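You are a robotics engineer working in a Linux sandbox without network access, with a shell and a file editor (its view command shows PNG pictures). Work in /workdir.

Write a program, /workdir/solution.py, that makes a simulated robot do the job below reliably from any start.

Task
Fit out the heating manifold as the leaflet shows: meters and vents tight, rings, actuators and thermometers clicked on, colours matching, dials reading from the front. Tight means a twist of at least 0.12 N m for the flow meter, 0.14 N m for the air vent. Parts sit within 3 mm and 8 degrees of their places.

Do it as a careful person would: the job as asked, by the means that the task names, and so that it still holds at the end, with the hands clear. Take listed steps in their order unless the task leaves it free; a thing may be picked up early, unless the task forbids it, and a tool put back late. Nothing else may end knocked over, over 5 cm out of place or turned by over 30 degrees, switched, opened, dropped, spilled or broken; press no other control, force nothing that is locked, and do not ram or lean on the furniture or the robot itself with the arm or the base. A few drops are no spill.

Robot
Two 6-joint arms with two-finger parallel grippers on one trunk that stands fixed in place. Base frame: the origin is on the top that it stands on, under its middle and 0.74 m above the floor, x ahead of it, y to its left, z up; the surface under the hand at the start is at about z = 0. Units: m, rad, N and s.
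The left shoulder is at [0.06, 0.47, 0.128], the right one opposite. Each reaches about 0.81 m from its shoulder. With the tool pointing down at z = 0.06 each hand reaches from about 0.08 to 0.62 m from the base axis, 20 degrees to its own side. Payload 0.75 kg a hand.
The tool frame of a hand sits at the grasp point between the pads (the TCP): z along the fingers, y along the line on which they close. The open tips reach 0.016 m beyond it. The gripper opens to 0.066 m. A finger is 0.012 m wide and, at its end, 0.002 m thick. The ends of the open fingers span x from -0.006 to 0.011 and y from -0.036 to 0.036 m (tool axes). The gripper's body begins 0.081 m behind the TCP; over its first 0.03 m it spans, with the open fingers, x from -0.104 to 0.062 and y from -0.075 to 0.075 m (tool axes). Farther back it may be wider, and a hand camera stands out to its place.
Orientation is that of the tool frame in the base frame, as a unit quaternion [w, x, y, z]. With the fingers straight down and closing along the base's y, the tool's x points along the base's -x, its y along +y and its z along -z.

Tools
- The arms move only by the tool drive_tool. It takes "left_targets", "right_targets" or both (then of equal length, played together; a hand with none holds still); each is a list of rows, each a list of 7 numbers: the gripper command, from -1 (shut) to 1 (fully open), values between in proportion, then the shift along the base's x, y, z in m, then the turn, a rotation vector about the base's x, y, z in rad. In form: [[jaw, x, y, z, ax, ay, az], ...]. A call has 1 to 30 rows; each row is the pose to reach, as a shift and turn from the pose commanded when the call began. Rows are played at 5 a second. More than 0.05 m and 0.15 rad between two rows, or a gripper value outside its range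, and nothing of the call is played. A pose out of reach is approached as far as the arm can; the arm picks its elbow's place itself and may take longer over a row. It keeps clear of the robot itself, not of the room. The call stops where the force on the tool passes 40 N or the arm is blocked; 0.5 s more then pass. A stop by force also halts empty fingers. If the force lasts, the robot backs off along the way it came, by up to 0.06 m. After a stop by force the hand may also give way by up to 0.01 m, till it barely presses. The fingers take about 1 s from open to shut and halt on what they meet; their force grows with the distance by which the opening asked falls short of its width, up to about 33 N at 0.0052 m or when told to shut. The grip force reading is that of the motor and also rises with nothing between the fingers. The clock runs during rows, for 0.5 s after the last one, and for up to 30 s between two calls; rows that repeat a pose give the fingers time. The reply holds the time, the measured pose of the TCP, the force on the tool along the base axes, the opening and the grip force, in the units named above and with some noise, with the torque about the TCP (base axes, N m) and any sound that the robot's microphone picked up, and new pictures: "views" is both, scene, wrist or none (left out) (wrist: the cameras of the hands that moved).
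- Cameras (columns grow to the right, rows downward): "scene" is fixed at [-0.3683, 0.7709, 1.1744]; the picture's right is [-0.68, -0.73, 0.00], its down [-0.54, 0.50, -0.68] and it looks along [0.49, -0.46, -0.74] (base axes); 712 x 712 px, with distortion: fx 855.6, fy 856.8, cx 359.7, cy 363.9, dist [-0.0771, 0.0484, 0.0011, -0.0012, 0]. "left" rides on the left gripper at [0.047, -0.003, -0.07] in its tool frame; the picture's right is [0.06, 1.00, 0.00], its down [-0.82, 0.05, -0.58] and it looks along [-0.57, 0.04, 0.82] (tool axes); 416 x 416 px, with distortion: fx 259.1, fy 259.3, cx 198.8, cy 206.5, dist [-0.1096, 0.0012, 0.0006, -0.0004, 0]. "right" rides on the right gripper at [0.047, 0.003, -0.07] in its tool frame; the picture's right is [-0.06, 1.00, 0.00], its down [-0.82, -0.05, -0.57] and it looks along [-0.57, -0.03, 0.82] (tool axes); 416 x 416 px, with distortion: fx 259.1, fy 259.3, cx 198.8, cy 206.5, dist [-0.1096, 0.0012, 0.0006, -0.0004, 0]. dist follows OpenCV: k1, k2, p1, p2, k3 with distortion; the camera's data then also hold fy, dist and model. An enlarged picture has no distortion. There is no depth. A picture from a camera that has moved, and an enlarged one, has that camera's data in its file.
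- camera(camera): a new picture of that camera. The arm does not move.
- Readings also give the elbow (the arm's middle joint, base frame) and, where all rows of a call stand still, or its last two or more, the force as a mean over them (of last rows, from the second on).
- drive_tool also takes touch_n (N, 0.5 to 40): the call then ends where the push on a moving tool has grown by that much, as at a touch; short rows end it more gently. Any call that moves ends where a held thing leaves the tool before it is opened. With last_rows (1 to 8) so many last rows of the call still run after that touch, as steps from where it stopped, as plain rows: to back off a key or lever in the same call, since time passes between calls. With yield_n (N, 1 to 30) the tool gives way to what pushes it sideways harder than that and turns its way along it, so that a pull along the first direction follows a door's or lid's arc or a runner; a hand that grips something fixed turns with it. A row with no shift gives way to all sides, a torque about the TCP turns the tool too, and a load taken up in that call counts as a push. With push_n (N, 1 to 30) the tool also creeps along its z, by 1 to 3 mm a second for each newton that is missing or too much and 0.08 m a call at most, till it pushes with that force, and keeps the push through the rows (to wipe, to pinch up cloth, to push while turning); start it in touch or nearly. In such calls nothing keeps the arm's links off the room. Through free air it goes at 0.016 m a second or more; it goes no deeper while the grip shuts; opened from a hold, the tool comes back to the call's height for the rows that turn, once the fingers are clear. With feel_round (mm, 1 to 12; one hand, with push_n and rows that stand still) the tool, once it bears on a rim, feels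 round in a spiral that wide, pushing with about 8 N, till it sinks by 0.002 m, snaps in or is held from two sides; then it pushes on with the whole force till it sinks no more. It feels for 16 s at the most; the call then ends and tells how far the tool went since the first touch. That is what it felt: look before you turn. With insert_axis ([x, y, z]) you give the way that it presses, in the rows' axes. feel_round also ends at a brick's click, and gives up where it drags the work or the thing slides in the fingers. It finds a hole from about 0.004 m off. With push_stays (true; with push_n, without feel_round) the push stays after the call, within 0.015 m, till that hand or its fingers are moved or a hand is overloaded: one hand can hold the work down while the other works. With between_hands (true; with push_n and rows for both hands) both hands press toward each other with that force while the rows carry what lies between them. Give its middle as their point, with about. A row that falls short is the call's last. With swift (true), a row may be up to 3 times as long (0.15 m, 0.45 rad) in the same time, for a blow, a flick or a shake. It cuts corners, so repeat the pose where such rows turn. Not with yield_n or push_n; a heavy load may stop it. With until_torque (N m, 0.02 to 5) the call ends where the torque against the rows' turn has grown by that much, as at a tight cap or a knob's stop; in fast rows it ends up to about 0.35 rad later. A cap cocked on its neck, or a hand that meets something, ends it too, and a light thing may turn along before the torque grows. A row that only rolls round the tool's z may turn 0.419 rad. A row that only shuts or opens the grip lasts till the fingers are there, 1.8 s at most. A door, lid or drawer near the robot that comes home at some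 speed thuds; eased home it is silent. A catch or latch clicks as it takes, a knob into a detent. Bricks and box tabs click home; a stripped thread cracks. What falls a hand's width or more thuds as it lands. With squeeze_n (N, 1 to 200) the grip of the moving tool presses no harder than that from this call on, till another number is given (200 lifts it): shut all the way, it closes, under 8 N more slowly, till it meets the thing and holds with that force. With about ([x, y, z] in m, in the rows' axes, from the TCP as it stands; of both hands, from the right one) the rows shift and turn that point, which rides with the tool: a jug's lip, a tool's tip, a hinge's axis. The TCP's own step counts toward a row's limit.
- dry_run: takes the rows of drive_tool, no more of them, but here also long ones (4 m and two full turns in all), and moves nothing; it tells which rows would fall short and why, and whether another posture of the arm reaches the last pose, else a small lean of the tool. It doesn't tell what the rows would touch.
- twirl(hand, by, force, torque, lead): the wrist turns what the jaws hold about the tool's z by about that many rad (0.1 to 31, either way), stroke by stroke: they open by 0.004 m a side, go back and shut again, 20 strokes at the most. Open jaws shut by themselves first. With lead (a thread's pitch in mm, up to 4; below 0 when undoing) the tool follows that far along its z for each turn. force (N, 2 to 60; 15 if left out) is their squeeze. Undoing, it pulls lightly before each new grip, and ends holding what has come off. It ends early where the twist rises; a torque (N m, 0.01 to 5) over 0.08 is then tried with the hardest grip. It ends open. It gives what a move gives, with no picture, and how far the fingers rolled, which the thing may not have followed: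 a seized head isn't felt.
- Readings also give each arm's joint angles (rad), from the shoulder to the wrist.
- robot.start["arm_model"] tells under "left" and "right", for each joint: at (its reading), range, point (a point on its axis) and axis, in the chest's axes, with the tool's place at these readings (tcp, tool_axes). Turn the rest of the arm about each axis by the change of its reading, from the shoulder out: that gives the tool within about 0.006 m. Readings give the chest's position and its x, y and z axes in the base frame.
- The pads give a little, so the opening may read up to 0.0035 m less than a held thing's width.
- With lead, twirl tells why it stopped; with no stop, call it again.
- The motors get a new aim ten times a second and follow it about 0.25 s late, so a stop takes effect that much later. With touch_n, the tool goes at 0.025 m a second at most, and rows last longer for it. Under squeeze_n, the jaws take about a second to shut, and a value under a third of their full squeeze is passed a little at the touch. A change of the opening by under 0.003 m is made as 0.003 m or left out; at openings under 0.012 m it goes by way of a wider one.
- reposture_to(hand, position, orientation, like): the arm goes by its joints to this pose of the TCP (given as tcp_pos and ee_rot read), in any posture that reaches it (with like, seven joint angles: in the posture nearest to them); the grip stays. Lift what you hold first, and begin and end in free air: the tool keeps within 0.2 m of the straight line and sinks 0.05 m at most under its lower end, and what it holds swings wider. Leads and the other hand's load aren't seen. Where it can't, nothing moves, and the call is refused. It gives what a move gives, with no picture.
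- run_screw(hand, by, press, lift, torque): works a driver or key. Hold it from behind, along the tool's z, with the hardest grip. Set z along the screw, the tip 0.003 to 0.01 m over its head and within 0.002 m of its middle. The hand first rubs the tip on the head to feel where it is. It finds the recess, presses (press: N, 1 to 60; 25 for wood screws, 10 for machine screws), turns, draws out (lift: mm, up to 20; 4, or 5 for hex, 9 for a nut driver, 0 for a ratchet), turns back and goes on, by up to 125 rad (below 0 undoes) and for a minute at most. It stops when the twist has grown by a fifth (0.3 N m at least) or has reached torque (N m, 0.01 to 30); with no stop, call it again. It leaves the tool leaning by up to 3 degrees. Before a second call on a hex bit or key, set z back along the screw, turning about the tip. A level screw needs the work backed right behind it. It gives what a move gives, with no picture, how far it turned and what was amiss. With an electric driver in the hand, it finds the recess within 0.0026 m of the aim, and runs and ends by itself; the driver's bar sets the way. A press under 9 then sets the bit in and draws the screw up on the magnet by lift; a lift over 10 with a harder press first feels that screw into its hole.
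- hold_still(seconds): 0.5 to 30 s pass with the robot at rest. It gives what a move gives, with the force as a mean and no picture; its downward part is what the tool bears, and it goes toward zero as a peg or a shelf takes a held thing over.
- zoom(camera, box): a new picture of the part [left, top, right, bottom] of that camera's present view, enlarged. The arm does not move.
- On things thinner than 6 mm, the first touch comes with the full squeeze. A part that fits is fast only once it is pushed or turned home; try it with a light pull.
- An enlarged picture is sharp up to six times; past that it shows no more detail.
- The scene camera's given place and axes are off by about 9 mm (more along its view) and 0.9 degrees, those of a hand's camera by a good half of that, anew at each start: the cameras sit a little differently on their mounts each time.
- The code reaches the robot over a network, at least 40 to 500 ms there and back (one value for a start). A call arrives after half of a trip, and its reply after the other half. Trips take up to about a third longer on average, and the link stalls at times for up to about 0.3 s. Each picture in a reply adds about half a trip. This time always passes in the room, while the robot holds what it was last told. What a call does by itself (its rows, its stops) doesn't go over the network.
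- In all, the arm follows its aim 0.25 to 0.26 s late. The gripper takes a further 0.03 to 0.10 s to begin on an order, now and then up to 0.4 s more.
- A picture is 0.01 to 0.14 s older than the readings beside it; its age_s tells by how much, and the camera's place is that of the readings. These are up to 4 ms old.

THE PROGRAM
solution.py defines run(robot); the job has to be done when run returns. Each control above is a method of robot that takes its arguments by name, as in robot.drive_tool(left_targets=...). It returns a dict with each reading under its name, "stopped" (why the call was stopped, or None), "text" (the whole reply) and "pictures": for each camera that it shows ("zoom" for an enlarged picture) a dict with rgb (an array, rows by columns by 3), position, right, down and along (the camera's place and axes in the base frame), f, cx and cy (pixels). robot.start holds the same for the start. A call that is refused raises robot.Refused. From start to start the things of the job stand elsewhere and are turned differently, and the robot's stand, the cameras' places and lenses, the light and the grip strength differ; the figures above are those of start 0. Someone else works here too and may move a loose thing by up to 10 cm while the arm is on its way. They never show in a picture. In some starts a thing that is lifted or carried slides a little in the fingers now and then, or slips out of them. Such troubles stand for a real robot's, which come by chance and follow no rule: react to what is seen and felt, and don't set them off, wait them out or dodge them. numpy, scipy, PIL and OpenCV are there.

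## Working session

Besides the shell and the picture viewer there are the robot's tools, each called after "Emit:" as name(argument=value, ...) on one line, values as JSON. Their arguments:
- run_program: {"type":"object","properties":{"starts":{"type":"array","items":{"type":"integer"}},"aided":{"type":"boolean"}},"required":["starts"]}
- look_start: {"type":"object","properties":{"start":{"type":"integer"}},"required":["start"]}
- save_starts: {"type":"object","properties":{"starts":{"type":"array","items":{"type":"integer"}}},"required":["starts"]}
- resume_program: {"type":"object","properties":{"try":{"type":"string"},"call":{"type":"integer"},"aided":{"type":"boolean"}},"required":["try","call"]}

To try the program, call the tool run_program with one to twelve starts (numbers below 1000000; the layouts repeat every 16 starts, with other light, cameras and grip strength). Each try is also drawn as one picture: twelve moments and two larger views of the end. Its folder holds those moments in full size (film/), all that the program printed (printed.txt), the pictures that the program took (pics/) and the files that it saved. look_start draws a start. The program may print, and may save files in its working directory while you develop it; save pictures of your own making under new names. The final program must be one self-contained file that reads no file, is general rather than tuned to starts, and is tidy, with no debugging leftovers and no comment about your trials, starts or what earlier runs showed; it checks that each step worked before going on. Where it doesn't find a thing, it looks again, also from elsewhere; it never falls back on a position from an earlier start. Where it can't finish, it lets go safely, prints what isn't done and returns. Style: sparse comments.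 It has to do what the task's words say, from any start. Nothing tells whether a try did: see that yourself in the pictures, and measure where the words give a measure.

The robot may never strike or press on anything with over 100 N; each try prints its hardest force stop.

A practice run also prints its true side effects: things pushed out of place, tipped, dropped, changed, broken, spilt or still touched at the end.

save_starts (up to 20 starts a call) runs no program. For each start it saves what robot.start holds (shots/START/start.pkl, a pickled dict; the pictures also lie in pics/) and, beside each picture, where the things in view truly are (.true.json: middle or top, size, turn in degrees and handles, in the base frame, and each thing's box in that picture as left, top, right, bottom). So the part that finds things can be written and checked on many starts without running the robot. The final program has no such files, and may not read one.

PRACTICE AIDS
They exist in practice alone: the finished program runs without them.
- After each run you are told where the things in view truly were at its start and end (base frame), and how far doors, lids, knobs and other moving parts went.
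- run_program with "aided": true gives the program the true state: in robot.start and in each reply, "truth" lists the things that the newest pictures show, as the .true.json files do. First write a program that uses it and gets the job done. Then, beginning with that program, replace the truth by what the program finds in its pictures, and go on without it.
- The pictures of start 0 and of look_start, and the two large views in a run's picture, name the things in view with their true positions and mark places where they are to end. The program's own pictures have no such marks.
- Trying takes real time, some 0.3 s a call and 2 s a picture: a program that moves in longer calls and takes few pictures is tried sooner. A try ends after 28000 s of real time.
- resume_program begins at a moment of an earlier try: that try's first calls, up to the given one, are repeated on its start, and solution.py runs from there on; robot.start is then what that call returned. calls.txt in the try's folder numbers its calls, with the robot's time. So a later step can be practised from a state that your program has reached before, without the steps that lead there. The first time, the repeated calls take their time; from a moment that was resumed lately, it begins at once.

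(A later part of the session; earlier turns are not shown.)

```bash
cd /workdir; cat src/d_arm.py
```

```text
# ---------------------------------------------------------------- the arms

JOINTS = (0, 1, 3, 4, 5, 6)
OPEN = 0.066
# Prior of the calibration: joint offsets, camera mount (shift, turn), base (shift, turn).
CALIBRATION = np.r_[0.015, 0.012, 0.015, 0.055, 0.04, 0.055, [0.005] * 3, [0.007] * 3,
                    0.03, 0.03, 0.005, 0.004, 0.004, 0.012]
BAND = np.array([0.0042, 0.002, 0.003, 0.0015, 0.001, 0.005])
STIFFNESS = np.array([60, 265, 227, 20, 70, 20])
READING_NOISE = np.r_[[0.00025] * 3, [0.0012] * 3]
# The robot keeps these points of a hand about this far from the foot of its arm.
HAND_POINTS = np.array([(6, -26, -24), (6, 26, -24), (-5, -19, -94), (-5, 19, -94)]) * MM
FOOT_DISTANCES = np.array([138, 138, 168, 168]) * MM


class Mishap(Exception):
    """Something did not go as planned; the step has to look again."""


def floats(values):
    return [float(v) for v in values]


def about(point, v):
    R = rot(v)
    return Pose(point - R @ point, R)


class Chain:
    """Kinematics of one arm as its motors see it."""

    def __init__(self, model, chest):
        self.axes, self.points, whole = [], [], Pose(chest)
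        for j in JOINTS:
            axis, point = np.array(model["axis"][j]), np.array(model["point"][j])
            self.axes.append(whole.R @ unit(axis))
            self.points.append(whole(point))
            whole = whole * about(point, -unit(axis) * model["at"][j])
        self.tool = whole * Pose(model["tcp"], np.array(model["tool_axes"]).T)
        self.tool.R = rot(rotvec(self.tool.R))
        self.limits = np.array([model["range"][j] for j in JOINTS])
        self.shoulder, self.elbow, self.wrist = self.points[1], self.points[2], self.points[4]
        self.upper, self.fore = norm(self.elbow - self.shoulder), norm(self.wrist - self.elbow)
        self.wrist_in_tool = self.tool.inv()(self.wrist)

    def forward(self, q):
        """The tool's pose, and each joint's axis and a point on it."""
        whole, axes, points = Pose(), [], []
        for axis, point, angle in zip(self.axes, self.points, q):
            axes.append(whole.R @ axis)
            points.append(whole(point))
            whole = whole * about(point, axis * angle)
        return whole * self.tool, np.array(axes), np.array(points)

    def pose(self, q):
        return self.forward(q)[0]

    def jacobian(self, q, point=None):
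        tool, axes, points = self.forward(q)
        return np.r_[np.cross(axes, (tool.p if point is None else point) - points).T, axes.T]

    def inverse(self, pose, polish=2):
        """Elbow-up joint angles for a pose, and how far the wrist is from full stretch."""
        def elevation(v):
            return np.arctan2(v[2], v[0])

        to = pose(self.wrist_in_tool) - self.shoulder
        slack = self.upper + self.fore - norm(to)
        span = np.clip(norm(to), 0.05, self.upper + self.fore - 1e-4)
        upper = np.arctan2(to[2], np.hypot(*to[:2])) + np.arccos(
            (self.upper ** 2 + span ** 2 - self.fore ** 2) / (2 * self.upper * span))
        bend = np.arccos((span ** 2 - self.upper ** 2 - self.fore ** 2) / (2 * self.upper * self.fore))
        q = np.zeros(6)
        q[0] = np.arctan2(to[1], to[0]) * self.axes[0][2]
        q[1] = elevation(self.elbow - self.shoulder) - upper
        q[2] = wrap(elevation(self.wrist - self.elbow) - (upper - bend) - q[1])
        rest = self.pose(q).R.T @ pose.R
        roll, pitch = self.tool.R.T @ self.axes[3], self.tool.R.T @ self.axes[4]
        frame = np.c_[roll, pitch, np.cross(roll, pitch)]
        q[3:] = Rotation.from_matrix(frame.T @ rest @ frame).as_euler("XYX")
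        q[5] *= np.sign(self.axes[3] @ self.axes[5])
        for _ in range(polish if slack > 0.002 else 0):
            q += np.linalg.lstsq(self.jacobian(q), pose.minus(self.pose(q)), rcond=1e-3)[0]
        return q, slack


class Arm:
    """An arm that learns from its camera where its hand truly is, and allows for its joints' friction."""

    def __init__(self, robot, name):
        self.robot, self.name = robot, name
        self.chain = Chain(robot.start["arm_model"][name], robot.start["chest position"])
        self.forget()
        self.lean = np.zeros(6)
        self.jaw = 1.0
        self.held = self.hold = None
        self.target = None
        self.sounds = ""
        self.read(robot.start)
        self.aim = self.reading.R
        self.mount = self.reading.inv() * View(robot.start["pictures"][name]).given

    def read(self, reply):
        w, x, y, z = reply[self.name + "_ee_rot"]
        self.reading = Pose(reply[self.name + "_tcp_pos"], Rotation.from_quat([x, y, z, w]).as_matrix())
        self.q = self.chain.inverse(self.reading)[0]
        self.width = reply[self.name + "_gripper_width"]
        self.force = np.array(reply[self.name + "_ft_force"])
        self.torque = np.array(reply[self.name + "_ft_torque"])
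        self.sounds += str(reply.get("heard") or "")

    # ---- where the hand truly is

    def forget(self):
        self.error, self.error_covariance = np.zeros(18), np.diag(CALIBRATION ** 2)
        self.sightings, self.local = [], np.zeros(3)

    def base(self):
        return Pose(self.error[12:15] + self.local) * about(self.chain.shoulder, self.error[15:])

    @property
    def shoulder(self):
        return self.chain.shoulder + self.error[12:15]

    def true_pose(self, q):
        return self.base() * self.chain.pose(q + self.error[:6])

    @property
    def pose(self):
        return self.true_pose(self.q)

    @property
    def true_mount(self):
        return self.mount.moved(self.error[6:9], self.error[9:12])

    def joints_for(self, pose, polish=2):
        q, slack = self.chain.inverse(self.base().inv() * pose, polish)
        return q - self.error[:6], slack

    def allows(self, q):
        inside = np.all((q > self.chain.limits[:, 0] + 0.05) & (q < self.chain.limits[:, 1] - 0.05))
        return inside and abs(q[3]) < 1.5 and q[4] > 0.25

    def cramp(self, tool):
        """By about how much a pose is too near to the arm's foot."""
        return np.max(FOOT_DISTANCES - np.linalg.norm(tool(HAND_POINTS) - (*self.shoulder[:2], 0.03), axis=1))

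    def near_trunk(self, tool):
        return norm(self.base().inv()(tool.p)[:2]) < 0.22

    def passes_trunk(self, tool):
        out, trunk = (tool.p - self.shoulder)[:2], -self.chain.shoulder[:2]
        return 0 < out @ trunk < out @ out and norm(trunk - out * (out @ trunk) / (out @ out)) < 0.11

    def reaches(self, pose, spare=0.007):
        q, slack = self.joints_for(pose, 0)
        return slack > spare and self.allows(q)

    def within_reach(self, pose):
        """The pose, with the fingers swung outwards as far as the arm needs to get there."""
        sideways = unit(np.cross(pose.p - self.shoulder, EZ))
        for angle in np.arange(0, 1.0, 0.01):
            swung = pose.moved(0, sideways * angle)
            if norm(swung(self.chain.wrist_in_tool) - self.shoulder) < self.chain.upper + self.chain.fore - 0.004:
                if swung.p[2] < 0.06 or self.joints_for(swung, 0)[0][4] < self.chain.limits[4, 1] - 0.04:
                    break
        return swung

    def camera_model(self, q):
        """The camera's pose and its derivative by the calibration; for q None, in the tool's frame."""
        slope = np.zeros((6, 18))
        if q is None:
            slope[:, 6:12] = np.eye(6)
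            return self.true_mount, slope
        tool = self.true_pose(q)
        camera = tool * self.true_mount
        slope[:, :6] = self.chain.jacobian(q + self.error[:6], self.base().inv()(camera.p))
        slope[:, 6:12] = np.kron(np.eye(2), tool.R)
        slope[:, 12:] = np.eye(6)
        slope[:3, 15:] = np.cross(np.eye(3), camera.p - self.chain.shoulder).T
        return camera, slope

    def calibrate(self, q, camera, covariance):
        self.sightings.append((q, camera, np.linalg.inv(covariance)))
        if len(self.sightings) > 50:
            del self.sightings[20]
        for _ in range(4 if len(self.sightings) < 12 else 1):
            normal = np.diag(CALIBRATION ** -2)
            pull = -normal @ self.error
            for q, seen, information in self.sightings:
                expected, slope = self.camera_model(q)
                miss = seen.minus(expected)
                weight = information / (1 + (miss @ information @ miss / 40 if len(self.sightings) > 8 else 0))
                normal = normal + slope.T @ weight @ slope
                pull = pull + slope.T @ weight @ miss
            self.error_covariance = np.linalg.inv(normal)
            self.error = self.error + self.error_covariance @ pull

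    def fingers(self, tool=None):
        tool = self.pose if tool is None else tool
        return [(FINGERS[side], tool * Pose(side * EY * self.width / 2)) for side in (-1, 1)]

    def look(self):
        """A picture, taken again if the hand had not come to rest."""
        for _ in range(3):
            reply = self.robot.camera(camera=self.name)
            self.sounds += str(reply.get("heard") or "")
            view = View(reply["pictures"][self.name])
            before, self.reading = self.reading, view.given * self.mount.inv()
            if norm(self.reading.minus(before) / READING_NOISE) < 2.5:
                break
        view.q = self.q = self.chain.inverse(self.reading)[0]
        view.pose = self.camera_model(view.q)[0]
        return view

    def sight(self, view, bodies, chosen, on_hand=False, focus=None):
        """Fits bodies of known place and learns from it; what error is left at the focus is allowed for locally."""
        q, self.local = None if on_hand else view.q, np.zeros(3)
        view.pose, slope = self.camera_model(q)
        noise = np.diag(READING_NOISE ** 2) * (0.2 if on_hand else 1)
        prior = slope @ self.error_covariance @ slope.T + 9 * noise
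        fit = Fit(view, bodies, chosen, view.pose.p, np.linalg.cholesky(prior).T)
        spread = np.sqrt(np.trace(prior[:3, :3])) / 0.15 + np.sqrt(np.trace(prior[3:, 3:]))
        if spread > 0.03:
            fit.search((12, 8, 4) if spread > 0.06 else (5,), 9000 if spread > 0.06 else 600)
        fit.refine((4, 3, 2, 1.5) if spread > 0.03 else (3, 1.5, 1.5))
        seen = fit.motion().inv() * view.pose
        good = fit.count > (40 if on_hand else 90) and fit.share > 0.5
        if good:
            information = np.linalg.inv(fit.covariance) - 0.999 * np.eye(6)
            unbiased = np.linalg.solve(information, np.linalg.solve(fit.covariance, fit.x))
            covariance = fit.freedom.T @ np.linalg.inv(information) @ fit.freedom
            self.calibrate(q, fit.motion(unbiased).inv() * view.pose, 3 * covariance + noise)
            if focus is not None:
                self.local = np.clip(0.7 * (focus - (self.camera_model(q)[0] * seen.inv())(focus)), -0.002, 0.002)
        view.pose = self.camera_model(view.q)[0]
        return good

    # ---- moving

    def lag(self, q, lean):
        """How far the joints' aim lies beyond where they come to rest."""
        _, axes, points = self.chain.forward(q)
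        lever = np.cross(axes, points[5] - points)[:, 2]
        return lean * (BAND + np.abs(lever) * (0, 0.018, 0.012, 0, 0, 0)) + lever * (0, 0.035, 0.03, 0, 0, 0)

    def present_aim(self):
        """The joints' aim: known from the last move if the hand bears on something, else from where it rests."""
        return self.q + self.lag(self.q, self.lean) if self.target is None else self.target

    def send(self, rows, target):
        rows = [[self.jaw] + floats(row) for row in rows]
        reply = self.robot.drive_tool(**{self.name + "_targets": rows})
        self.read(reply)
        stopped = reply["stopped"] or ""
        last = re.search(r"in row (\d+)", stopped)
        if "measured one" in stopped:
            self.aim, self.target, self.lean = self.reading.R, self.q, np.zeros(6)
        else:
            self.aim = rot(rows[min(int(last[1]), len(rows)) - 1 if last else -1][4:]) @ self.aim
            self.target = None if stopped else target
        return stopped

    def play(self, aims, jaw=None, bearing=False):
        """Sends the rows for a list of joint aims."""
        self.jaw = self.jaw if jaw is None else float(np.clip(2 * jaw / OPEN - 1, -1, 1))
        miss = rotvec(self.aim @ self.chain.pose(aims[0]).R.T)
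        offset = np.r_[0, 0, 0, np.linalg.lstsq(self.chain.jacobian(aims[0])[3:, 3:], miss, rcond=0.05)[0]]
        poses = [self.chain.pose(aims[0] + offset)]
        for before, q in zip(aims, aims[1:]):
            step = self.chain.pose(q + offset).minus(poses[-1])
            count = int(max(norm(step[:3]) / 0.047, norm(step[3:]) / 0.14)) + 1
            poses += [self.chain.pose(between + offset) for between in np.linspace(before, q, count + 1)[1:]]
        stopped = ""
        while len(poses) > 1 and not stopped:
            rows = []
            for pose in poses[1:31]:
                row = pose.minus(poses[0])
                if rows and norm(row[3:]) > 2.6:
                    break
                rows.append(row)
            poses = poses[len(rows):]
            stopped = self.send(rows, aims[-1] if bearing else None)
        if stopped and not bearing:
            raise Mishap(stopped)

    def roll(self, by):
        """Turns the last joint alone, clockwise as seen from the wrist; returns the twist that it meets."""
        count, sense = int(abs(by) / 0.415) + 1, np.sign(self.chain.axes[5] @ self.chain.tool.axis)
        rows = [np.r_[0, 0, 0, self.aim[:, 2] * by * (k + 1) / count] for k in range(count)]
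        self.lean[5] = sense * np.sign(by)
        stopped = self.send(rows, self.present_aim() + sense * by * np.eye(6)[5])
        if stopped:
            raise Mishap(stopped)
        return -self.torque @ self.reading.axis

    def anchor(self):
        """Tells the arm outright where it is, so that the way in which the tool is aimed is known."""
        aim = self.chain.pose(self.q + self.lag(self.q, 0))
        x, y, z, w = Rotation.from_matrix(aim.R).as_quat()
        self.read(self.robot.reposture_to(hand=self.name, position=floats(aim.p), orientation=floats([w, x, y, z]),
                                          like=floats(np.insert(self.q, 2, 0))))
        self.aim, self.target, self.lean = aim.R, None, np.zeros(6)

    def way(self, corners, start=None, step=0.01):
        """Joint angles along a way from corner to corner (true poses) that bends round the shoulder."""
        way, centre = [self.q if start is None else start], self.shoulder * (1, 1, 0)
        for corner in corners:
            first, last = way[-1], self.joints_for(self.within_reach(corner))[0]
            begin = self.true_pose(first)
            a, b = begin.p - centre, corner.p - centre
            turn = heading(b) - heading(a)
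            b, axis = rot(-EZ * turn) @ b, rot(-EZ * turn) @ corner.axis
            count = int(max(norm(corner.p - begin.p), abs(last[5] - first[5]) / 10, norm(axis - begin.axis) / 3) / step)
            for t in np.arange(1, count + 1) / (count + 1):
                bent = Pose(a + t * (b - a), rot(t * swing(begin.axis, axis)) @ begin.R)
                q = self.joints_for(self.within_reach(Pose(centre, rot(EZ * t * turn)) * bent), 0)[0]
                q[5] = first[5] + t * (last[5] - first[5])
                way.append(q)
            way.append(last)
        return np.array(way)

    def permits(self, tool, opening):
        """Whether the robot would let the hand come down to a pose, which it won't close to its own body."""
        if self.cramp(tool) < -0.04 and not self.near_trunk(tool):
            return True
        deeper = tool.moved(0.002 * (unit(self.shoulder - tool.p) - EZ))
        way = self.way([self.pose.moved(EZ * 0.1), tool.moved(EZ * 0.15), deeper], step=0.03)
        origin = Pose(self.chain.pose(self.present_aim()).p, self.aim)
        rows = [self.chain.pose(way[k]).minus(origin) for k in np.linspace(1, len(way) - 1, 14).round().astype(int)]
        for before, row in zip(rows, rows[1:]):
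            if before[3:] @ row[3:] < -4:
                row[3:] -= 2 * np.pi * unit(row[3:])
        reply = self.robot.dry_run(**{self.name + "_targets": [[2 * opening / OPEN - 1] + floats(row) for row in rows]})
        return not re.search(r"14 \(row \d+: the arm would meet (?!the other)", reply["text"])

    def follow(self, corners, speed=0.04, jaw=None, bearing=False):
        """Goes along the corners at so many metres a row, easing out at the end."""
        way = self.way(corners)
        steps = [self.chain.pose(b).minus(self.chain.pose(a)) for a, b in zip(way, way[1:])]
        cost = np.r_[0, np.cumsum([max(norm(s[:3]) / speed, norm(s[3:]) / 0.125, 1e-6) for s in steps])]
        marks, rate = [cost[-1]], min(0.004 / speed, 0.5)
        while marks[-1] > 1e-9:
            marks.append(max(marks[-1] - min(rate, 0.35 + 0.5 * marks[-1]), 0))
            rate = min(2 * rate, 1)
        stops = np.array([np.interp(marks[::-1], cost, way[:, j]) for j in range(6)]).T
        aims = [self.present_aim()]
        for before, q in zip(stops, stops[1:]):
            self.lean = np.clip(self.lean + (q - before) / 0.001, -1, 1)
            aims.append(q + self.lag(q, self.lean))
        self.play(aims, jaw, bearing)

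    def nudge(self, goal):
        """A short move in which each joint that has to turn is taken through its dead band."""
        aims = [self.present_aim()]
        wanted = self.joints_for(goal)[0] - self.q
        turns = np.abs(wanted) > (0.0005, 0.0006, 0.0007, 0.0015, 0.0015, 0.006)
        wanted, self.lean = wanted * turns, np.where(turns, np.sign(wanted), self.lean)
        step = self.chain.jacobian(self.q) @ wanted
        count = int(max(norm(step[:3]) / 0.006, norm(step[3:]) / 0.05)) + 1
        aims += [q + self.lag(q, self.lean) for q in np.linspace(self.q, self.q + wanted, count + 1)[1:]]
        self.play(aims + aims[-1:])

    def settle(self, goal, tolerance, point=(0, 0, TIP), tries=3):
        """Nudges until a point that rides with the tool is where the goal puts it; returns the miss."""
        goal = self.within_reach(goal)
        for left in range(tries, -1, -1):
            miss = norm((goal(point) - self.pose(point)) * (1, 1, 0.5))
            if not left or miss < tolerance and norm(goal.minus(self.pose)[3:]) < 0.02:
                return miss
            self.nudge(goal)

    def bear(self, goal, force=0.0):
        """Aims at a pose near by and bears straight down there, whatever holds the hand back."""
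        q = self.joints_for(goal)[0]
        loaded = q - force * self.chain.jacobian(q)[2] / STIFFNESS
        first = self.present_aim()
        self.lean = np.clip((loaded - self.q) / 0.005, -1, 1)
        last = loaded + self.lag(q, self.lean)
        count = int(norm(self.chain.pose(last).p - self.chain.pose(first).p) / 0.006) + 1
        self.play([*np.linspace(first, last, count + 1), last], bearing=True)

    def grip(self, opening):
        self.play([self.present_aim()] * 2, opening, self.target is not None)


def hand_pose(p, yaw, tilt=0.0):
    """Fingers down; yaw is the way the camera looks, and tilt swings the fingers that way."""
    return Pose(p, rot(EZ * yaw) @ rot(-EY * tilt) @ DOWN)
```

```bash
cd /workdir; cat src/e_world.py
```

```text
# ---------------------------------------------------------------- what is where

class Thing:
    def __init__(self, kind, pose):
        self.kind, self.pose = kind, pose
        self.range = np.inf
        self.site = None
        self.held = False
        self.dial_read = False

    @property
    def body(self):
        return self.kind.solids, self.pose

    @property
    def middle(self):
        return self.pose(EZ * self.kind.height / 2)

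    @property
    def upright(self):
        return self.pose.axis[2] > 0.97

    @property
    def loose(self):
        return self.site is None and not self.held

    def overlaps(self, other):
        return norm(self.middle - other.middle) < 0.4 * (self.kind.width + other.kind.width)


class Site:
    """The place of a part; under is the site of the part that carries it."""

    def __init__(self, kind, name, manifold, x, y, under=None):
        self.kind, self.name, self.under = kind, f"{kind.name} {name}", under
        self.pose = manifold * Pose([x * MM, y * MM, kind.seat])
        self.thing = None
        self.clicked = self.done = False
        self.mishaps = 0

    def askew(self, pose):
        """By how much a dial in this pose is turned from the way it has to read."""
        return wrap(pose.yaw - self.pose.yaw) if self.kind.dial else 0.0


def locate(view, parts, others, starts, shift, turn, doubt=0.012):
    """The best fit and pose of some bodies that stand together on the table, from several starts."""
    results = []
    for x, y, yaw in starts:
        pose = Pose([x, y, 0], rot(EZ * yaw))
        for wide in (True, False):
            bodies = [(solids, pose * at) for solids, at in parts] + others
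            play = freedom([shift, shift, 0], [0, 0, turn]) if wide else freedom(0.007, [doubt, doubt, 0.03])
            fit = Fit(view, bodies, range(len(parts)), pose.p, play, 4 if wide else 3)
            fit.search((12, 8, 5), 3000) if wide else fit.search((8, 4), 600).refine()
            pose = fit.motion() * pose
        results.append((fit, pose))
    return max(results, key=lambda result: result[0].count * result[0].share)


def borne_out(fit, gain):
    """Whether edges and colours together show a thing; the clearer its edges, the less its colours count."""
    if fit.count >= 60:
        return gain > np.interp(fit.share, [0.42, 0.5, 0.6, 0.7], [3, 2, 1.4, -0.3])
    return fit.count >= 18 and fit.share > 0.6 and gain > np.interp(fit.share, [0.8, 0.95], [1.4, 1])


def flat(view, pose):
    """The pose on the table that looks the same from this view."""
    return Pose(view.on_level(view.project(pose.p), 0), rot(EZ * pose.yaw))


def dial_angle(view, pose, others):
    """How far the top of a dial's scale is turned from the x axis of its pose, or None if it can't be read."""
    angles, radii = np.meshgrid(np.radians(np.arange(360)), np.arange(4, 16, 0.5))
    x, y = radii * np.cos(angles), radii * np.sin(angles)
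    points = pose(np.stack([x, y, 33.8 + 0 * x], -1) * MM)
    uv, distance = view.project(points), np.linalg.norm(points - view.pose.p, axis=-1)
    clear = view.free(uv) & (cast(others, view.pose.p, view.rays(uv).reshape(-1, 3))[0].reshape(x.shape) > distance)

    def spectrum(ink, weight):
        total, count = (ndimage.gaussian_filter1d(a, 25, mode="wrap") for a in (ink * weight, weight + 1e-6))
        return np.fft.rfft(unit((ink - total / count) * weight * np.sqrt(radii)))

    wanted = spectrum(ndimage.map_coordinates(DIAL_PRINT, [180 - 10 * x, 180 - 10 * y], order=1), np.ones(x.shape))
    matches = []
    for shift in itertools.product(np.arange(-2, 3) * 0.5 * MM, repeat=2):
        ink = -np.log(view.sample(view.project(points + pose.R[:, :2] @ shift)).min(-1) + 10)
        matches.append(np.fft.irfft(spectrum(ink, clear) * wanted.conj()).sum(0))
    match = np.max(matches, 0)
    best = wrap(angles[0, match.argmax()])
    rival = match[np.abs(wrap(angles[0] - best)) > 0.3].max()
    return best if match.max() > max(0.55, 1.25 * rival) else None


class World:
    """The furniture and the parts, in a frame that is tied to the manifold as the scene camera first saw it."""

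    def __init__(self):
        self.solids = manifold_solids()
        self.manifold = self.easel = self.tray = None
        self.easel_proof = 0
        self.robot = []
        self.things, self.sites, self.present = [], [], []
        self.lost = {kind: [] for kind in KINDS}
        # Poses of a hand that went wrong, and things that could not be had, while working on the present site.
        self.shunned, self.letdowns = [], []

    def furniture(self):
        pieces = [(self.solids, self.manifold), (EASEL, self.easel), (TRAY, self.tray)]
        return [piece for piece in pieces if piece[1] is not None]

    def bodies(self, but=()):
        return self.furniture() + [thing.body for thing in self.things if thing not in but]

    def loose(self, kind):
        return [thing for thing in self.things if thing.kind is kind and thing.loose]

    def missing(self, kind):
        return max(kind.count - sum(thing.kind is kind for thing in self.things), 0)

    def lose(self, thing):
        self.things.remove(thing)
        self.lost[thing.kind].append(thing.middle)
        if thing.site:
            thing.site.thing, thing.site.clicked, thing.site.done = None, False, False

    # ---- furniture

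    def find_furniture(self, view, doubt):
        """Looks for the manifold and what stands round it; doubt is how far off the camera's axes may be."""
        dark = ndimage.binary_opening(view.rgb.max(2) < 0.55 * np.median(view.rgb.max(2)), iterations=5)
        view.blocked = ndimage.binary_dilation(dark, iterations=3)
        starts = [(0.3, y, 0) for y in (-0.2, -0.08, 0.04, 0.16, 0.28)]
        fit, pose = locate(view, [(self.solids, Pose())], [], starts, 0.06, 0.2, doubt)
        if fit.count > 110 and fit.share > 0.52:
            self.manifold = self.manifold or flat(view, pose)
            view.pose = self.manifold * pose.inv() * view.pose
            self.find_easel(view, [])
            self.find_tray(view)

    def find_easel(self, view, hand):
        starts = [(*self.manifold([0.16, y, 0])[:2], self.manifold.yaw + turn)
                  for y in (-0.08, 0, 0.08) for turn in (-0.25, 0, 0.25)]
        fit, pose = locate(view, [(EASEL, Pose())], self.furniture()[:1] + hand, starts, 0.05, 0.12)
        if fit.count * fit.share >= self.easel_proof:
            self.easel, self.easel_proof = flat(view, pose), fit.count * fit.share

    def find_tray(self, view):
        stock = [THERMOMETERS["blue"], THERMOMETERS["red"], VENT, VENT] + [METER] * 4
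        parts = [(TRAY, Pose())] + [(kind.solids, Pose(slot + EZ * (TRAY_TOP - kind.stem)))
                                    for kind, slot in zip(stock, SLOTS)]
        starts = [(x, y, yaw) for x in (0.27, 0.41) for y in (0.22, 0.33, 0.44, 0.55, 0.66) for yaw in (-0.3, 0.3)
                  if view.free(view.project([x, y, TRAY_TOP]))]
        if starts:
            fit, pose = locate(view, parts, self.furniture(), starts, 0.04, 0.2)
            if fit.count > 150 and fit.share > 0.6:
                self.tray = flat(view, pose)

    def refit(self, view, hand, index, doubt):
        """The pose of a piece of furniture, corrected by a picture if it shows enough of it."""
        pose = self.furniture()[index][1]
        fit = Fit(view, self.bodies() + hand, [index], pose.p, freedom([doubt, doubt, 0], [0, 0, 6 * doubt]), 4)
        fit.search((7, 4), 600).refine()
        return fit.motion() * pose if fit.count > 60 and fit.share > 0.6 else pose

    def read_labels(self, views):
        """The colour of each station's label."""
        misfit = np.zeros((len(STATIONS), len(ROOMS)))
        for view in views:
            for row, y in zip(misfit, STATIONS):
                spots = [(x, y + dy, 4.2) for x in (-92, -89, -82, -79) for dy in range(-20, 21, 4)]
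                patch = Patch(view, [(self.solids, self.manifold)], view.project(self.manifold(np.array(spots) * MM)))
                row += patch.misfit[patch.seen][:, [STUFF.index(colour) for colour in ROOMS]].sum(0)
        rooms = [ROOMS[k] for k in linear_sum_assignment(misfit)[1]]
        self.solids = manifold_solids(rooms)
        return rooms

    def lay_out(self, rooms):
        """The sites in the leaflet's order."""
        def site(kind, name, x, y, under=None):
            self.sites.append(Site(kind, name, self.manifold, x, y, under))
            return self.sites[-1]

        stations = list(zip(rooms, STATIONS))
        meters = [(room, y, site(METER, "for " + room, ROW, y)) for room, y in stations[::-1]]
        site(VENT, "on the supply bar", ROW, VENT_Y)
        site(VENT, "on the return bar", -ROW, VENT_Y)
        for room, y, meter in meters:
            site(COLLAR, "for " + room, ROW, y, meter)
        rings = [(room, y, site(RING, "for " + room, -ROW, y)) for room, y in stations]
        for room, y, ring in rings:
            site(ACTUATORS[room], "on its valve", -ROW, y, ring)
        site(THERMOMETERS["red"], "on the supply bar", ROW, WELL_Y)
        site(THERMOMETERS["blue"], "on the return bar", -ROW, WELL_Y)

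    def levels(self, p):
        """The heights on which a thing may rest over this point."""
        x, y, _ = self.manifold.inv()(p) / MM
        if self.tray and TRAY[0].distance(self.tray.inv()([[p[0], p[1], 0.01]]))[0] < 0:
            return [TRAY_TOP]
        for solids, pose, margin in [(EASEL_BULK, self.easel, 0)] + [(*body, 0.02) for body in self.robot]:
            if solids[0].distance(pose.inv()([[p[0], p[1], 0.002]]))[0] < margin:
                return []
        if -97.5 < x < 77.5 and -180 < y < 210:
            return [4 * MM] + [58 * MM] * bool(abs(x) < 65)
        return [0.0]

    # ---- parts

    def judge(self, view, others, thing):
        """The pose of a resting thing that fits the picture, near to the one that it has; else None."""
        kind, middle, pose = thing.kind, thing.middle, thing.pose
        patch = patch_around(view, others, middle, kind.radius + 0.004)
        for play in (freedom([0.004, 0.004, 0.0004], [0, 0, 0 if abs(pose.axis[2]) > 0.999 else 0.15]),
                     freedom(0.004, 0.15)):
            near, far = (Fit(view, [(kind.solids, pose)] + others, [0], middle, play, 2.5) for _ in range(2))
            fit = max(near.refine(), far.search((7, 4), 500).refine(), key=lambda fit: fit.count)
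            pose = fit.motion() * pose
            _, gain, in_sight = patch.gain((kind.solids, pose))
            if in_sight > 0.6 and borne_out(fit, gain):
                return pose
            if gain < -0.3 or norm(middle - view.pose.p) > 0.2:
                break
        return None

    def survey(self, view, hand):
        """Drops the loose things that are gone, measures those seen better than before, and adds the new ones."""
        if self.tray is None:
            self.find_tray(view)
        elif view.inside(view.project(self.tray.p), 40) and norm(view.pose.p - self.tray.p) < SIGHT:
            self.tray = self.refit(view, hand, 2, 0.003)
        doubted, guesses, self.present = [], [], []
        for thing in list(self.things):
            distance = norm(thing.middle - view.pose.p)
            if thing.loose and distance < min(SIGHT, 2.5 * thing.range) and in_view(view, thing.middle):
                patch = patch_around(view, self.bodies([thing]) + hand, thing.middle, thing.kind.radius)
                total, gain, in_sight = patch.gain(thing.body)
                if in_sight > 0.7 and gain < -0.7:
                    self.lose(thing)
                elif in_sight > 0.6 and (distance < 0.85 * thing.range or gain < 1.2):
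                    doubted.append(thing)
                    guesses.append((1.1 * total, Thing(thing.kind, thing.pose)))
        guesses += self.guesses(view, self.bodies(doubted) + hand)
        for _, guess in sorted(guesses, key=lambda guess: -guess[0] * (1.3 if guess[1].upright else 1)):
            replaced = [thing for thing in self.things if guess.overlaps(thing)]
            given_up = sum(thing.kind is guess.kind and guess.overlaps(thing) for thing in self.letdowns) > 1
            if all(thing in doubted for thing in replaced) and not given_up:
                pose = self.judge(view, self.bodies(replaced) + hand, guess)
                if pose is not None:
                    thing = self.replace(replaced, guess.kind, pose)
                    thing.range = norm(thing.middle - view.pose.p)
                    doubted = [other for other in doubted if other not in replaced]
                    self.present.append(thing)
        for thing in self.present:
            if thing.kind.dial and thing.pose.axis[2] > 0.5 and thing.range < 0.3:
                self.read_dial(view, thing, hand)

    def replace(self, things, kind, pose):
        """Puts a thing in the place of some others; one of its kind among them is taken to be the same."""
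        thing = next((thing for thing in things if thing.kind is kind), Thing(kind, pose))
        thing.pose = Pose(pose.p, rot(swing(thing.pose.axis, pose.axis)) @ thing.pose.R)
        self.things = [other for other in self.things if other not in things] + [thing]
        return thing

    def check_site(self, view, site, hand):
        """Whether the site's thing is there; measures how high it stands and how its dial is turned."""
        thing, kind = site.thing, site.kind
        others = self.bodies([thing]) + hand
        pose = Pose([*site.pose.p[:2], kind.seat if site.clicked else thing.pose.p[2]], thing.pose.R)
        play = freedom([0.0004, 0.0004, 0.0004 if site.clicked else 0.003], [0.01, 0.01, 0])
        fit = Fit(view, [(kind.solids, pose)] + others, [0], pose.p, play, 2.5).search((4,), 300).refine()
        fitted = fit.motion() * pose
        good = fit.count >= 15 and fit.share > 0.55 and norm((fitted.p - pose.p)[:2]) < 0.002
        thing.pose = Pose([*pose.p[:2], fitted.p[2]], pose.R) if good else pose
        if kind.dial:
            self.read_dial(view, thing, hand)
        gain = patch_around(view, others, thing.middle, kind.radius).gain(thing.body)[1]
        return gain > (-0.3 if good or site.clicked else 0.7)

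    def read_dial(self, view, thing, hand):
        angle = dial_angle(view, thing.pose, self.bodies([thing]) + hand)
        if angle is not None:
            thing.pose, thing.dial_read = thing.pose * Pose(R=rot(EZ * angle)), True
        return angle

    def guesses(self, view, bodies):
        """Things that would account for patches of colour that the bodies do not explain, each with its score."""
        kinds = [kind for kind in KINDS if self.missing(kind) or self.loose(kind)]
        grid = np.stack(np.meshgrid(*(np.arange(0, n, 2) for n in view.size)), -1)
        whole = Patch(view, bodies, grid.reshape(-1, 2), 4)
        shape = grid.shape[:2]
        expected = whole.stuff.reshape(shape)
        usual = np.min([np.where(ndimage.binary_dilation(expected == stuff, iterations=2).ravel(),
                                 whole.misfit[:, stuff], np.inf) for stuff in np.unique(expected)], 0)
        floor = view.on_level(grid, 0.02).reshape(-1, 3)
        leaflet = ndimage.binary_dilation(whole.owner.reshape(shape) == 1, iterations=3).ravel()
        near = (np.linalg.norm(floor - view.pose.p, axis=1) < SIGHT) & ~leaflet
        guesses = []
        for kind, (stuff, height) in [(kind, mark) for kind in kinds for mark in kind.marks[:2 if self.lost[kind] else 1]]:
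            marked = near & (whole.misfit[:, stuff] < np.minimum(usual - 1, 0))
            labels, count = ndimage.label(ndimage.binary_closing(marked.reshape(shape), iterations=2))
            sizes = np.bincount(labels.ravel() * marked, minlength=count + 1)
            for label in np.argsort(-sizes[1:])[:8] + 1:
                if sizes[label] < 7:
                    break
                uv = grid.reshape(-1, 2)[(labels.ravel() == label) & marked].mean(0)
                across = kind.width * view.f[0] / 2 / norm(view.on_level(uv, 0.03) - view.pose.p)
                if 0.06 * across ** 2 < sizes[label] < 4 * across ** 2:
                    guesses += self.postures(view, bodies, kind, uv, stuff, height)
        stands = [Thing(site.kind, Pose([*site.pose.p[:2], site.kind.entered])) for site in self.sites
                  if site.thing is None and self.lost[site.kind] and (site.under is None or site.under.done)]
        stands += [Thing(kind, self.tray * Pose(slot + EZ * (TRAY_TOP - kind.stem)))
                   for kind in kinds if kind.stem and self.tray for slot in SLOTS]
        for thing in stands:
            if self.missing(thing.kind) and in_view(view, thing.middle) and norm(thing.middle - view.pose.p) < SIGHT:
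                total, gain, _ = whole.gain(thing.body)
                guesses += [(1.2 * total, thing)] * bool(gain > 0)
        return guesses

    def postures(self, view, bodies, kind, uv, stuff, height):
        """The likeliest ways in which a thing rests whose mark shows at this pixel."""
        patch = patch_around(view, bodies, view.on_level(uv, 0.03), 1.6 * kind.radius, 44)
        guesses = []
        for level in (0.0, TRAY_TOP) + (4 * MM, 58 * MM) * bool(self.lost[kind]):
            for tilt in kind.tilts:
                options = []
                for yaw in np.arange(16) * np.pi / 8 if 0.1 < tilt < 3 else [0]:
                    R = rot(EZ * yaw) @ rot(EY * tilt)
                    z = kind.resting(R, level) - kind.stem * (tilt == 0 and level == TRAY_TOP)
                    mark = view.on_level(uv, z + R[2, 2] * height)
                    thing = Thing(kind, Pose(mark - R[:, 2] * height, R))
                    if level not in self.levels(thing.middle):
                        continue
                    shown = patch.rays[cast([thing.body], patch.eye, patch.rays)[1] == stuff]
                    if len(shown):
                        thing.pose.p += mark - view.on_level(view.project(patch.eye + shown.mean(0)), mark[2])
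                        total, gain, in_sight = patch.gain(thing.body)
                        options += [(total, thing)] * bool(gain > 0.4 and in_sight > 0.6)
                guesses += sorted(options, key=lambda option: -option[0])[:1]
        return guesses


SIGHT = 0.42


def in_view(view, point):
    off = point - view.pose.p
    return off @ view.pose.axis > 0.6 * norm(off) and view.inside(view.project(point), 8)
```

```bash
cd /workdir; cat src/f_plan.py
```

```text
# ---------------------------------------------------------------- planning

YAWS = np.arange(24) * np.pi / 12
TILTS = (0, 0.2, -0.2, 0.45, -0.45, 0.7, -0.7, 0.87)
BANKS = (0, 0.3, -0.3, 0.55, -0.55)
PLAY, TURNING_PLAY = 12 * MM, 9 * MM
MARGINS = np.interp(hand_skin(0)[:, 2], [-0.081, TIP], [0.02, 0.005])
NOWHERE = (np.inf, None)
# The cost of setting a thing down on the way.
DETOUR = 10


def cheapest(options):
    return min(options, key=lambda option: option[0], default=NOWHERE)


def slant(hold):
    """The angle between the fingers and the axis of what they hold; 0 for a grip from its top."""
    return float(np.arctan2(hold.axis[0], -hold.axis[2]))


class Room:
    """The obstacles of one moment, without the thing that is being handled."""

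    def __init__(self, world, but=None):
        bodies = [(EASEL_BULK if solids is EASEL else solids, pose) for solids, pose in world.bodies([but])] + world.robot
        self.shunned = world.shunned
        self.solids = [(solid, pose.inv()) for solids, pose in bodies for solid in solids]
        corners = [pose(solid.corners) for solids, pose in bodies for solid in solids]
        self.low, self.high = (np.array([limit(c, 0) for c in corners]) for limit in (np.min, np.max))

    def shares(self, points, margins):
        """For the table and each obstacle near by, the smallest share of a margin that the points leave."""
        margins = np.broadcast_to(margins, len(points))
        shares = [np.min(points[:, 2] / margins)]
        low, high = points.min(0) - margins.max(), points.max(0) + margins.max()
        for k in np.flatnonzero(np.all((self.low < high) & (self.high > low), 1)):
            solid, inverse = self.solids[k]
            near = points[:, 2] - margins < self.high[k, 2]
            if near.any():
                shares.append(np.min(solid.distance(inverse(points[near])) / margins[near]))
        return np.minimum(shares, 1)

    def space(self, points):
        return np.min([solid.distance(inverse(points)) for solid, inverse in self.solids], 0)

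    def cost(self, arm, tool, opening):
        """How awkward a pose of the hand is; infinite if it is out of reach or collides."""
        q, slack = arm.joints_for(tool, 0)
        if slack < 0.006 or not arm.allows(q):
            return np.inf
        shares = self.shares(tool(hand_skin(opening)), MARGINS)
        if shares.min() < 0.15 or arm.cramp(tool) > 0.015:
            return np.inf
        apart = np.array([norm(tool.minus(other) / np.repeat([0.04, 0.6], 3)) for other in self.shunned])
        failures = np.sum(2 * np.exp(-apart ** 2) + 4 * (apart < 0.25))
        posture = 0.2 * q[3] ** 2 + 2 * max(0.6 - q[4], 0) + 0.06 * q[5] ** 2 + 20 * max(0.025 - slack, 0)
        leaning = 3 * (1 + tool.axis[2]) + 4 * abs(tool.R[2, 1])
        crowding = 200 * max(arm.cramp(tool) + 0.015, 0) + 1.5 * DETOUR * arm.passes_trunk(tool)
        return 3 * np.sum((1 - shares) ** 2) + posture + leaning + crowding + failures


def grasps(thing, arm):
    """Poses of the hand that take a thing across its diameter; round a lying one the hand may bank."""
    kind, pose = thing.kind, thing.pose
    floor = max(pose(kind.corners)[:, 2].min(), -0.7 * MM) + 2 * MM
    tips = np.array([(x * MM, side * (kind.width + PLAY) / 2, TIP) for x in (-1.5, 8.7) for side in (-1, 1)])
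    yaws = YAWS[np.abs(np.cos(YAWS) * pose.axis[1] - np.sin(YAWS) * pose.axis[0]) < 0.135]
    for yaw, tilt, bank in itertools.product(yaws, TILTS, BANKS if abs(pose.axis[2]) < 0.9 else [0]):
        tool = hand_pose(pose(EZ * (kind.grip + 5 * MM)), yaw, tilt)
        across = tool.R[:, 1]
        tool = tool.moved(0, swing(across, across - (across @ pose.axis) * pose.axis)).moved(0, pose.axis * bank)
        angle = abs(slant(tool.inv() * pose))
        tool.p -= tool.R @ (2.5 * MM, 0, TIP - (5 + 3 * np.sin(angle)) * MM)
        if angle < 1.2:
            tool.p += pose.axis * max(kind.grip - (pose.inv() * tool)(tips)[:, 2].min(), 0)
        tool.p += tool.axis * np.clip((floor - tool(tips)[:, 2].min()) / tool.axis[2], -4.5 * MM, 0)
        if thing.upright:
            # Close to the arm's foot the fingertips only just span the thing's axis.
            out = np.cross(across, EZ) * np.sign(np.cross(across, EZ) @ (tool.p - arm.shoulder))
            tool.p += out * max(min(arm.cramp(tool) + 0.015, np.max((pose.p - tool(tips)) @ out) - 3 * MM), 0)
        yield tool


class Plan:
    """Finds the next move that brings a thing nearer to a site: onto it, upright within reach, or onto its side."""

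    def __init__(self, world, arms, thing, site):
        self.arms, self.thing, self.kind, self.site = arms, thing, thing.kind, site
        self.room = Room(world, thing)
        self.middle, self.trunk = world.manifold.p, world.robot[0][1].p
        self.opening = self.kind.width + PLAY
        self.known = {}

    def remembered(self, method, arm, hold):
        yaw = round(heading(hold.inv().R[:, 1]) / 0.1) if self.kind.dial else 0
        key = method.__name__, arm.name, round(slant(hold) / 0.05), yaw
            self.known[key] = method(arm, hold)

    def turned(self, hold, tilt):
        """The orientations in which a held thing can be let go with its axis at this tilt."""
        carried = Pose(R=DOWN) * hold
        turn = swing(carried.axis, [np.copysign(np.sin(tilt), carried.axis[0]), 0, np.cos(tilt)])
        return [rot(EZ * yaw) @ rot(turn) @ carried.R for yaw in YAWS] if norm(turn) < 1.15 else []

    def onto_site(self, arm, hold):
        """Cost and pose of the hand where it lets go of the thing on its site."""
        kind, p = self.kind, self.site.pose.p
        if abs(slant(hold)) > (0.8 if kind.dial else 0.3):
            return NOWHERE
        options = []
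        for R in [self.site.pose.R] * kind.dial + self.turned(hold, 0):
            tool = Pose([*p[:2], kind.entered if kind.threaded else kind.seat], R) * hold.inv()
            if arm.reaches(Pose([*p[:2], kind.rim + 3 * MM], R) * hold.inv(), 0.003):
                blind = 1 + tool.R[:, 0] @ unit((self.middle - p) * (1, 1, 0))
                askew = abs(self.site.askew(tool * hold))
                cost = self.room.cost(arm, tool, self.opening) + 0.25 * blind + 6 * (askew > 0.01) + askew
                options.append((cost, tool))
        return cheapest(options)

    def spots(self, arms):
        """Free places on the table that suit these arms, the best first."""
        grid = np.stack(np.meshgrid(np.arange(0.1, 0.5, 0.02), np.arange(-0.56, 0.57, 0.02), 0), -1).reshape(-1, 3)
        space = np.minimum(self.room.space(grid + 0.002 * EZ), self.room.space(grid + 0.05 * EZ)) - self.kind.radius
        cost = np.linalg.norm(grid - self.thing.pose.p * (1, 1, 0), axis=1) - 30 * np.minimum(space, 0.06)
        cost += 12 * np.maximum(0.2 - np.linalg.norm(grid - self.trunk, axis=1), 0)
        for arm in arms:
            reach = np.linalg.norm((grid - arm.shoulder)[:, :2], axis=1)
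            cost += 12 * np.maximum(np.abs(reach - 0.36) - 0.08, 0) + 100 * (reach > 0.58)
        cost[space < 0.008] = np.inf
        spots = []
        while len(spots) < 4 and cost.min() < 50:
            spots.append(grid[cost.argmin()])
            cost[np.linalg.norm(grid - spots[-1], axis=1) < 0.035] = np.inf
        return spots

    def onward(self, spot):
        """The cost of going on to the site from an upright stand."""
        if tuple(spot) not in self.known:
            self.known[tuple(spot)] = self.best(Thing(self.kind, Pose(spot)), self.onto_site)[0]
        return self.known[tuple(spot)]

    def righting(self, spot, R):
        """The cost of taking the thing from its side steeply enough to stand it up."""
        key = *spot, round(heading(R[:, 2]), 1)
            thing = Thing(self.kind, Pose(spot + EZ * self.kind.resting(R), R))
            self.known[key] = min(self.room.cost(arm, tool, self.opening) for arm in self.arms for tool in grasps(thing, arm)
                                  if abs(slant(tool.inv() * thing.pose)) < 0.9 and abs(tool.R[2, 1]) < 0.1)

    def setting(self, arm, hold, spot, R):
        tool = Pose(spot + EZ * self.kind.resting(R), R) * hold.inv()
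        return self.room.cost(arm, tool, self.opening), tool

    def onto_table(self, arm, hold):
        """Cost and pose of the hand where it lets go of the thing on the way; a flat one may drop the last bit."""
        kind, angle = self.kind, abs(slant(hold))
        finisher = min(self.arms, key=lambda arm: norm(arm.shoulder - self.site.pose.p))
        tilt = min(angle, 0.8) * (angle > 0.5 and kind.height < kind.width / 2)
        stands = self.turned(hold, tilt) if kind.tilts[0] == 0 else []
        for base, arms in ((DETOUR, {arm, finisher}), (2 * DETOUR, {arm})):
            for spot in self.spots(arms):
                cost, tool = cheapest(self.setting(arm, hold, spot, R) for R in stands)
                if cost < np.inf and (base > DETOUR or self.onward(spot) < np.inf):
                    return base + cost + 4 * tilt, tool
        options = []
        for spot, R in itertools.product(self.spots({arm}), self.turned(hold, kind.side)):
            cost, tool = self.setting(arm, hold, spot, R)
            if cost < np.inf:
                options.append((3 * DETOUR + cost + self.righting(spot, R), tool))
        return cheapest(options)

    def anywhere(self, arm, hold):
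        """A pose in which the thing, however it hangs from the upright hand, is just above a free spot."""
        options = []
        for spot, yaw in itertools.product(self.spots({arm}), YAWS):
            tool = hand_pose(spot, yaw)
            tool.p[2] = max(self.kind.resting((tool * hold).R) - (tool.R @ hold.p)[2], TIP + 0.003)
            options.append((self.room.cost(arm, tool, self.opening), tool))
        return cheapest(options)

    def shove(self, whole_room):
        """Cost, arm, pose and way with which shut fingers push a lying thing lengthways to where it can be taken."""
        thing, kind, options = self.thing, self.kind, []
        rolled = kind.height > kind.width and abs(thing.pose.axis[2]) < 0.3
        for length in (0.04, -0.04, 0.08, -0.08) * bool(rolled):
            way = length * unit(thing.pose.axis * (1, 1, 0))
            swept = np.concatenate([thing.pose(kind.corners) + way * k / 4 for k in range(1, 5)])
            freed = Thing(kind, thing.pose.moved(way))
            taking = min(self.room.cost(arm, tool, self.opening) for arm in self.arms for tool in grasps(freed, arm))
            if taking == np.inf or self.room.space(swept).min() < -0.003:
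                continue
            behind = thing.middle - unit(way) * (kind.height / 2 + 0.012) - EZ * 0.15 * kind.width
            way += unit(way) * 0.008
            for arm, yaw, tilt in itertools.product(self.arms, YAWS, TILTS):
                tool = hand_pose(behind, yaw, tilt) * Pose(-EZ * TIP)
                pushing = whole_room.cost(arm, tool, 0) + self.room.cost(arm, tool.moved(way), 0)
                options += [(taking + pushing, arm, tool, way)] * bool(pushing < np.inf)
        options.sort(key=lambda option: option[0])
        return next((option for option in options[:30] if option[1].permits(option[2], 0)), NOWHERE)

    def best(self, thing, destination):
        """Cost, arm and grasp with which a thing gets to a destination most easily."""
        options = []
        for arm in self.arms:
            if norm((thing.middle - arm.shoulder)[:2]) < 0.72:
                options += [(self.room.cost(arm, tool, self.opening), arm, tool) for tool in grasps(thing, arm)]
        best = np.inf, None, None
        for cost, arm, tool in sorted(options, key=lambda option: option[0]):
            if cost + DETOUR * (destination == self.onto_table) >= best[0]:
                break
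            cost += self.remembered(destination, arm, tool.inv() * thing.pose)[0]
            if cost < best[0] and arm.permits(tool, self.opening):
                best = cost, arm, tool
        return best


def site_grasp(arm, site, angle):
    """The grasp from above of the thing on a site, with the hand turned by an angle against its arm."""
    p = np.r_[site.pose.p[:2], max(site.thing.pose.p[2], site.kind.seat) + site.kind.grip + 2 * MM + TIP]
    return hand_pose(p, heading(p - arm.shoulder) + angle)


def rolls(world, arm, site):
    """The widest range of the last joint through which an arm can turn the thing on a site."""
    room, angles = Room(world, site.thing), np.linspace(2.7, -2.7, 19)
    seated = EZ * min(site.kind.seat - site.thing.pose.p[2], 0) * site.kind.threaded
    free = [room.cost(arm, site_grasp(arm, site, angle).moved(seated), site.kind.width + TURNING_PLAY) < np.inf
            for angle in angles]
    runs, count = ndimage.label(free)
    return max((angles[runs == k + 1] for k in range(count)), key=len, default=[])


def route(world, arm, goal, opening, margin=0.022):
    """Corners of a way to the goal that is no higher and no more roundabout than it has to be."""
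    room, start, rng = Room(world, arm.held), arm.pose, np.random.default_rng(0)
    outline = hand_skin(opening)
    if arm.held:
        outline = np.r_[outline, arm.hold(arm.held.kind.corners)]

    def raised(pose, height, reach=1.0, scatter=0.0):
        out = (pose.p - arm.shoulder + rng.normal(size=3) * scatter) * (1, 1, 0)
        p = arm.shoulder + unit(out) * np.clip(norm(out), 0.22 * (scatter > 0), reach)
        return Pose([*p[:2], pose.p[2] + max(height - pose(outline)[:, 2].min(), 0)], pose.R)

    heights = [0.0] * (norm((goal.p - start.p)[:2]) < 0.03) + [0.08, 0.11, 0.15, 0.19, 0.23]
    plain = itertools.product(heights, (1.0, 0.4, 0.3), [0])
    roundabout = itertools.product((0.15, 0.19), (0.55, 0.4), [0.1] * 50)
    best = 0.1, None
    for height, reach, scatter in itertools.chain(plain, roundabout):
        if best[0] >= (0.4 if scatter else 1):
            break
        first, last = height - scatter * rng.uniform(0, 1.3, 2)
        corners = [raised(start, first), raised(start, height, reach, scatter), raised(goal, height, reach, scatter),
                   raised(goal, last)]
        way = arm.way(corners[1:], arm.joints_for(arm.within_reach(corners[0]))[0], 0.025)
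        share = 1.0
        for q in way[np.argsort(-np.abs(np.arange(len(way)) - len(way) / 2))]:
            share = min(share, room.shares(arm.true_pose(q)(outline), margin).min()) if arm.allows(q) or not scatter else 0
            if share <= best[0]:
                break
        if share > best[0]:
            best = share + 0.05, corners + [goal]
    if best[1] is None:
        raise Mishap("no free way")
    return best[1]


def lookout(world, arms, active, points, weights):
    """The arm and pose that show most of the weighted points, and the share of each weight that is left then."""
    options = []
    for arm, reach, azimuth, turn in itertools.product(arms, (0.2, 0.3, 0.4, 0.5), np.arange(-5, 6) * 0.33,
                                                       (0, 0.9, -0.9, 1.8, -1.8)):
        tool = hand_pose(arm.shoulder * (1, 1, 0) + rot(EZ * azimuth) @ (reach, 0, 0.175), azimuth + turn, -0.2)
        local = (tool * arm.true_mount).inv()(points)
        distance = np.linalg.norm(local, axis=1)
        seen = np.all(np.abs(local[:, :2]) < 0.7 * local[:, 2:], 1) * np.clip((SIGHT - 0.02 - distance) / 0.08, 0, 1)
        effort = 1 + 0.15 * (arm is not active) + 0.3 * norm(tool.p - arm.pose.p) + 0.02 * abs(turn)
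        options.append((seen * np.where(local[:, 1] < 0, 1, 0.5) @ weights / effort, effort, arm, tool, seen))
    room, best, tried = Room(world), (0, None, None, None), 0
    for _, effort, arm, tool, seen in sorted(options, key=lambda option: -option[0]):
        if arm.reaches(tool) and room.shares(tool(hand_skin(OPEN)), 0.03).min() > 0.99:
            eye = tool(arm.true_mount.p)
            distance = np.linalg.norm(points - eye, axis=1)
            fingers = [(FINGERS[side], tool * Pose(side * EY * OPEN / 2)) for side in (-1, 1)]
            clear = cast(world.bodies() + world.robot + fingers, eye, (points - eye) / distance[:, None])[0] > distance
            left = 1 - seen * np.where(clear, 0.93, 0.4)
            best = max(best, (seen * clear @ weights / effort, arm, tool, left), key=lambda option: option[0])
            tried += 1
            if tried == 14:
                break
    return best[1:]
```

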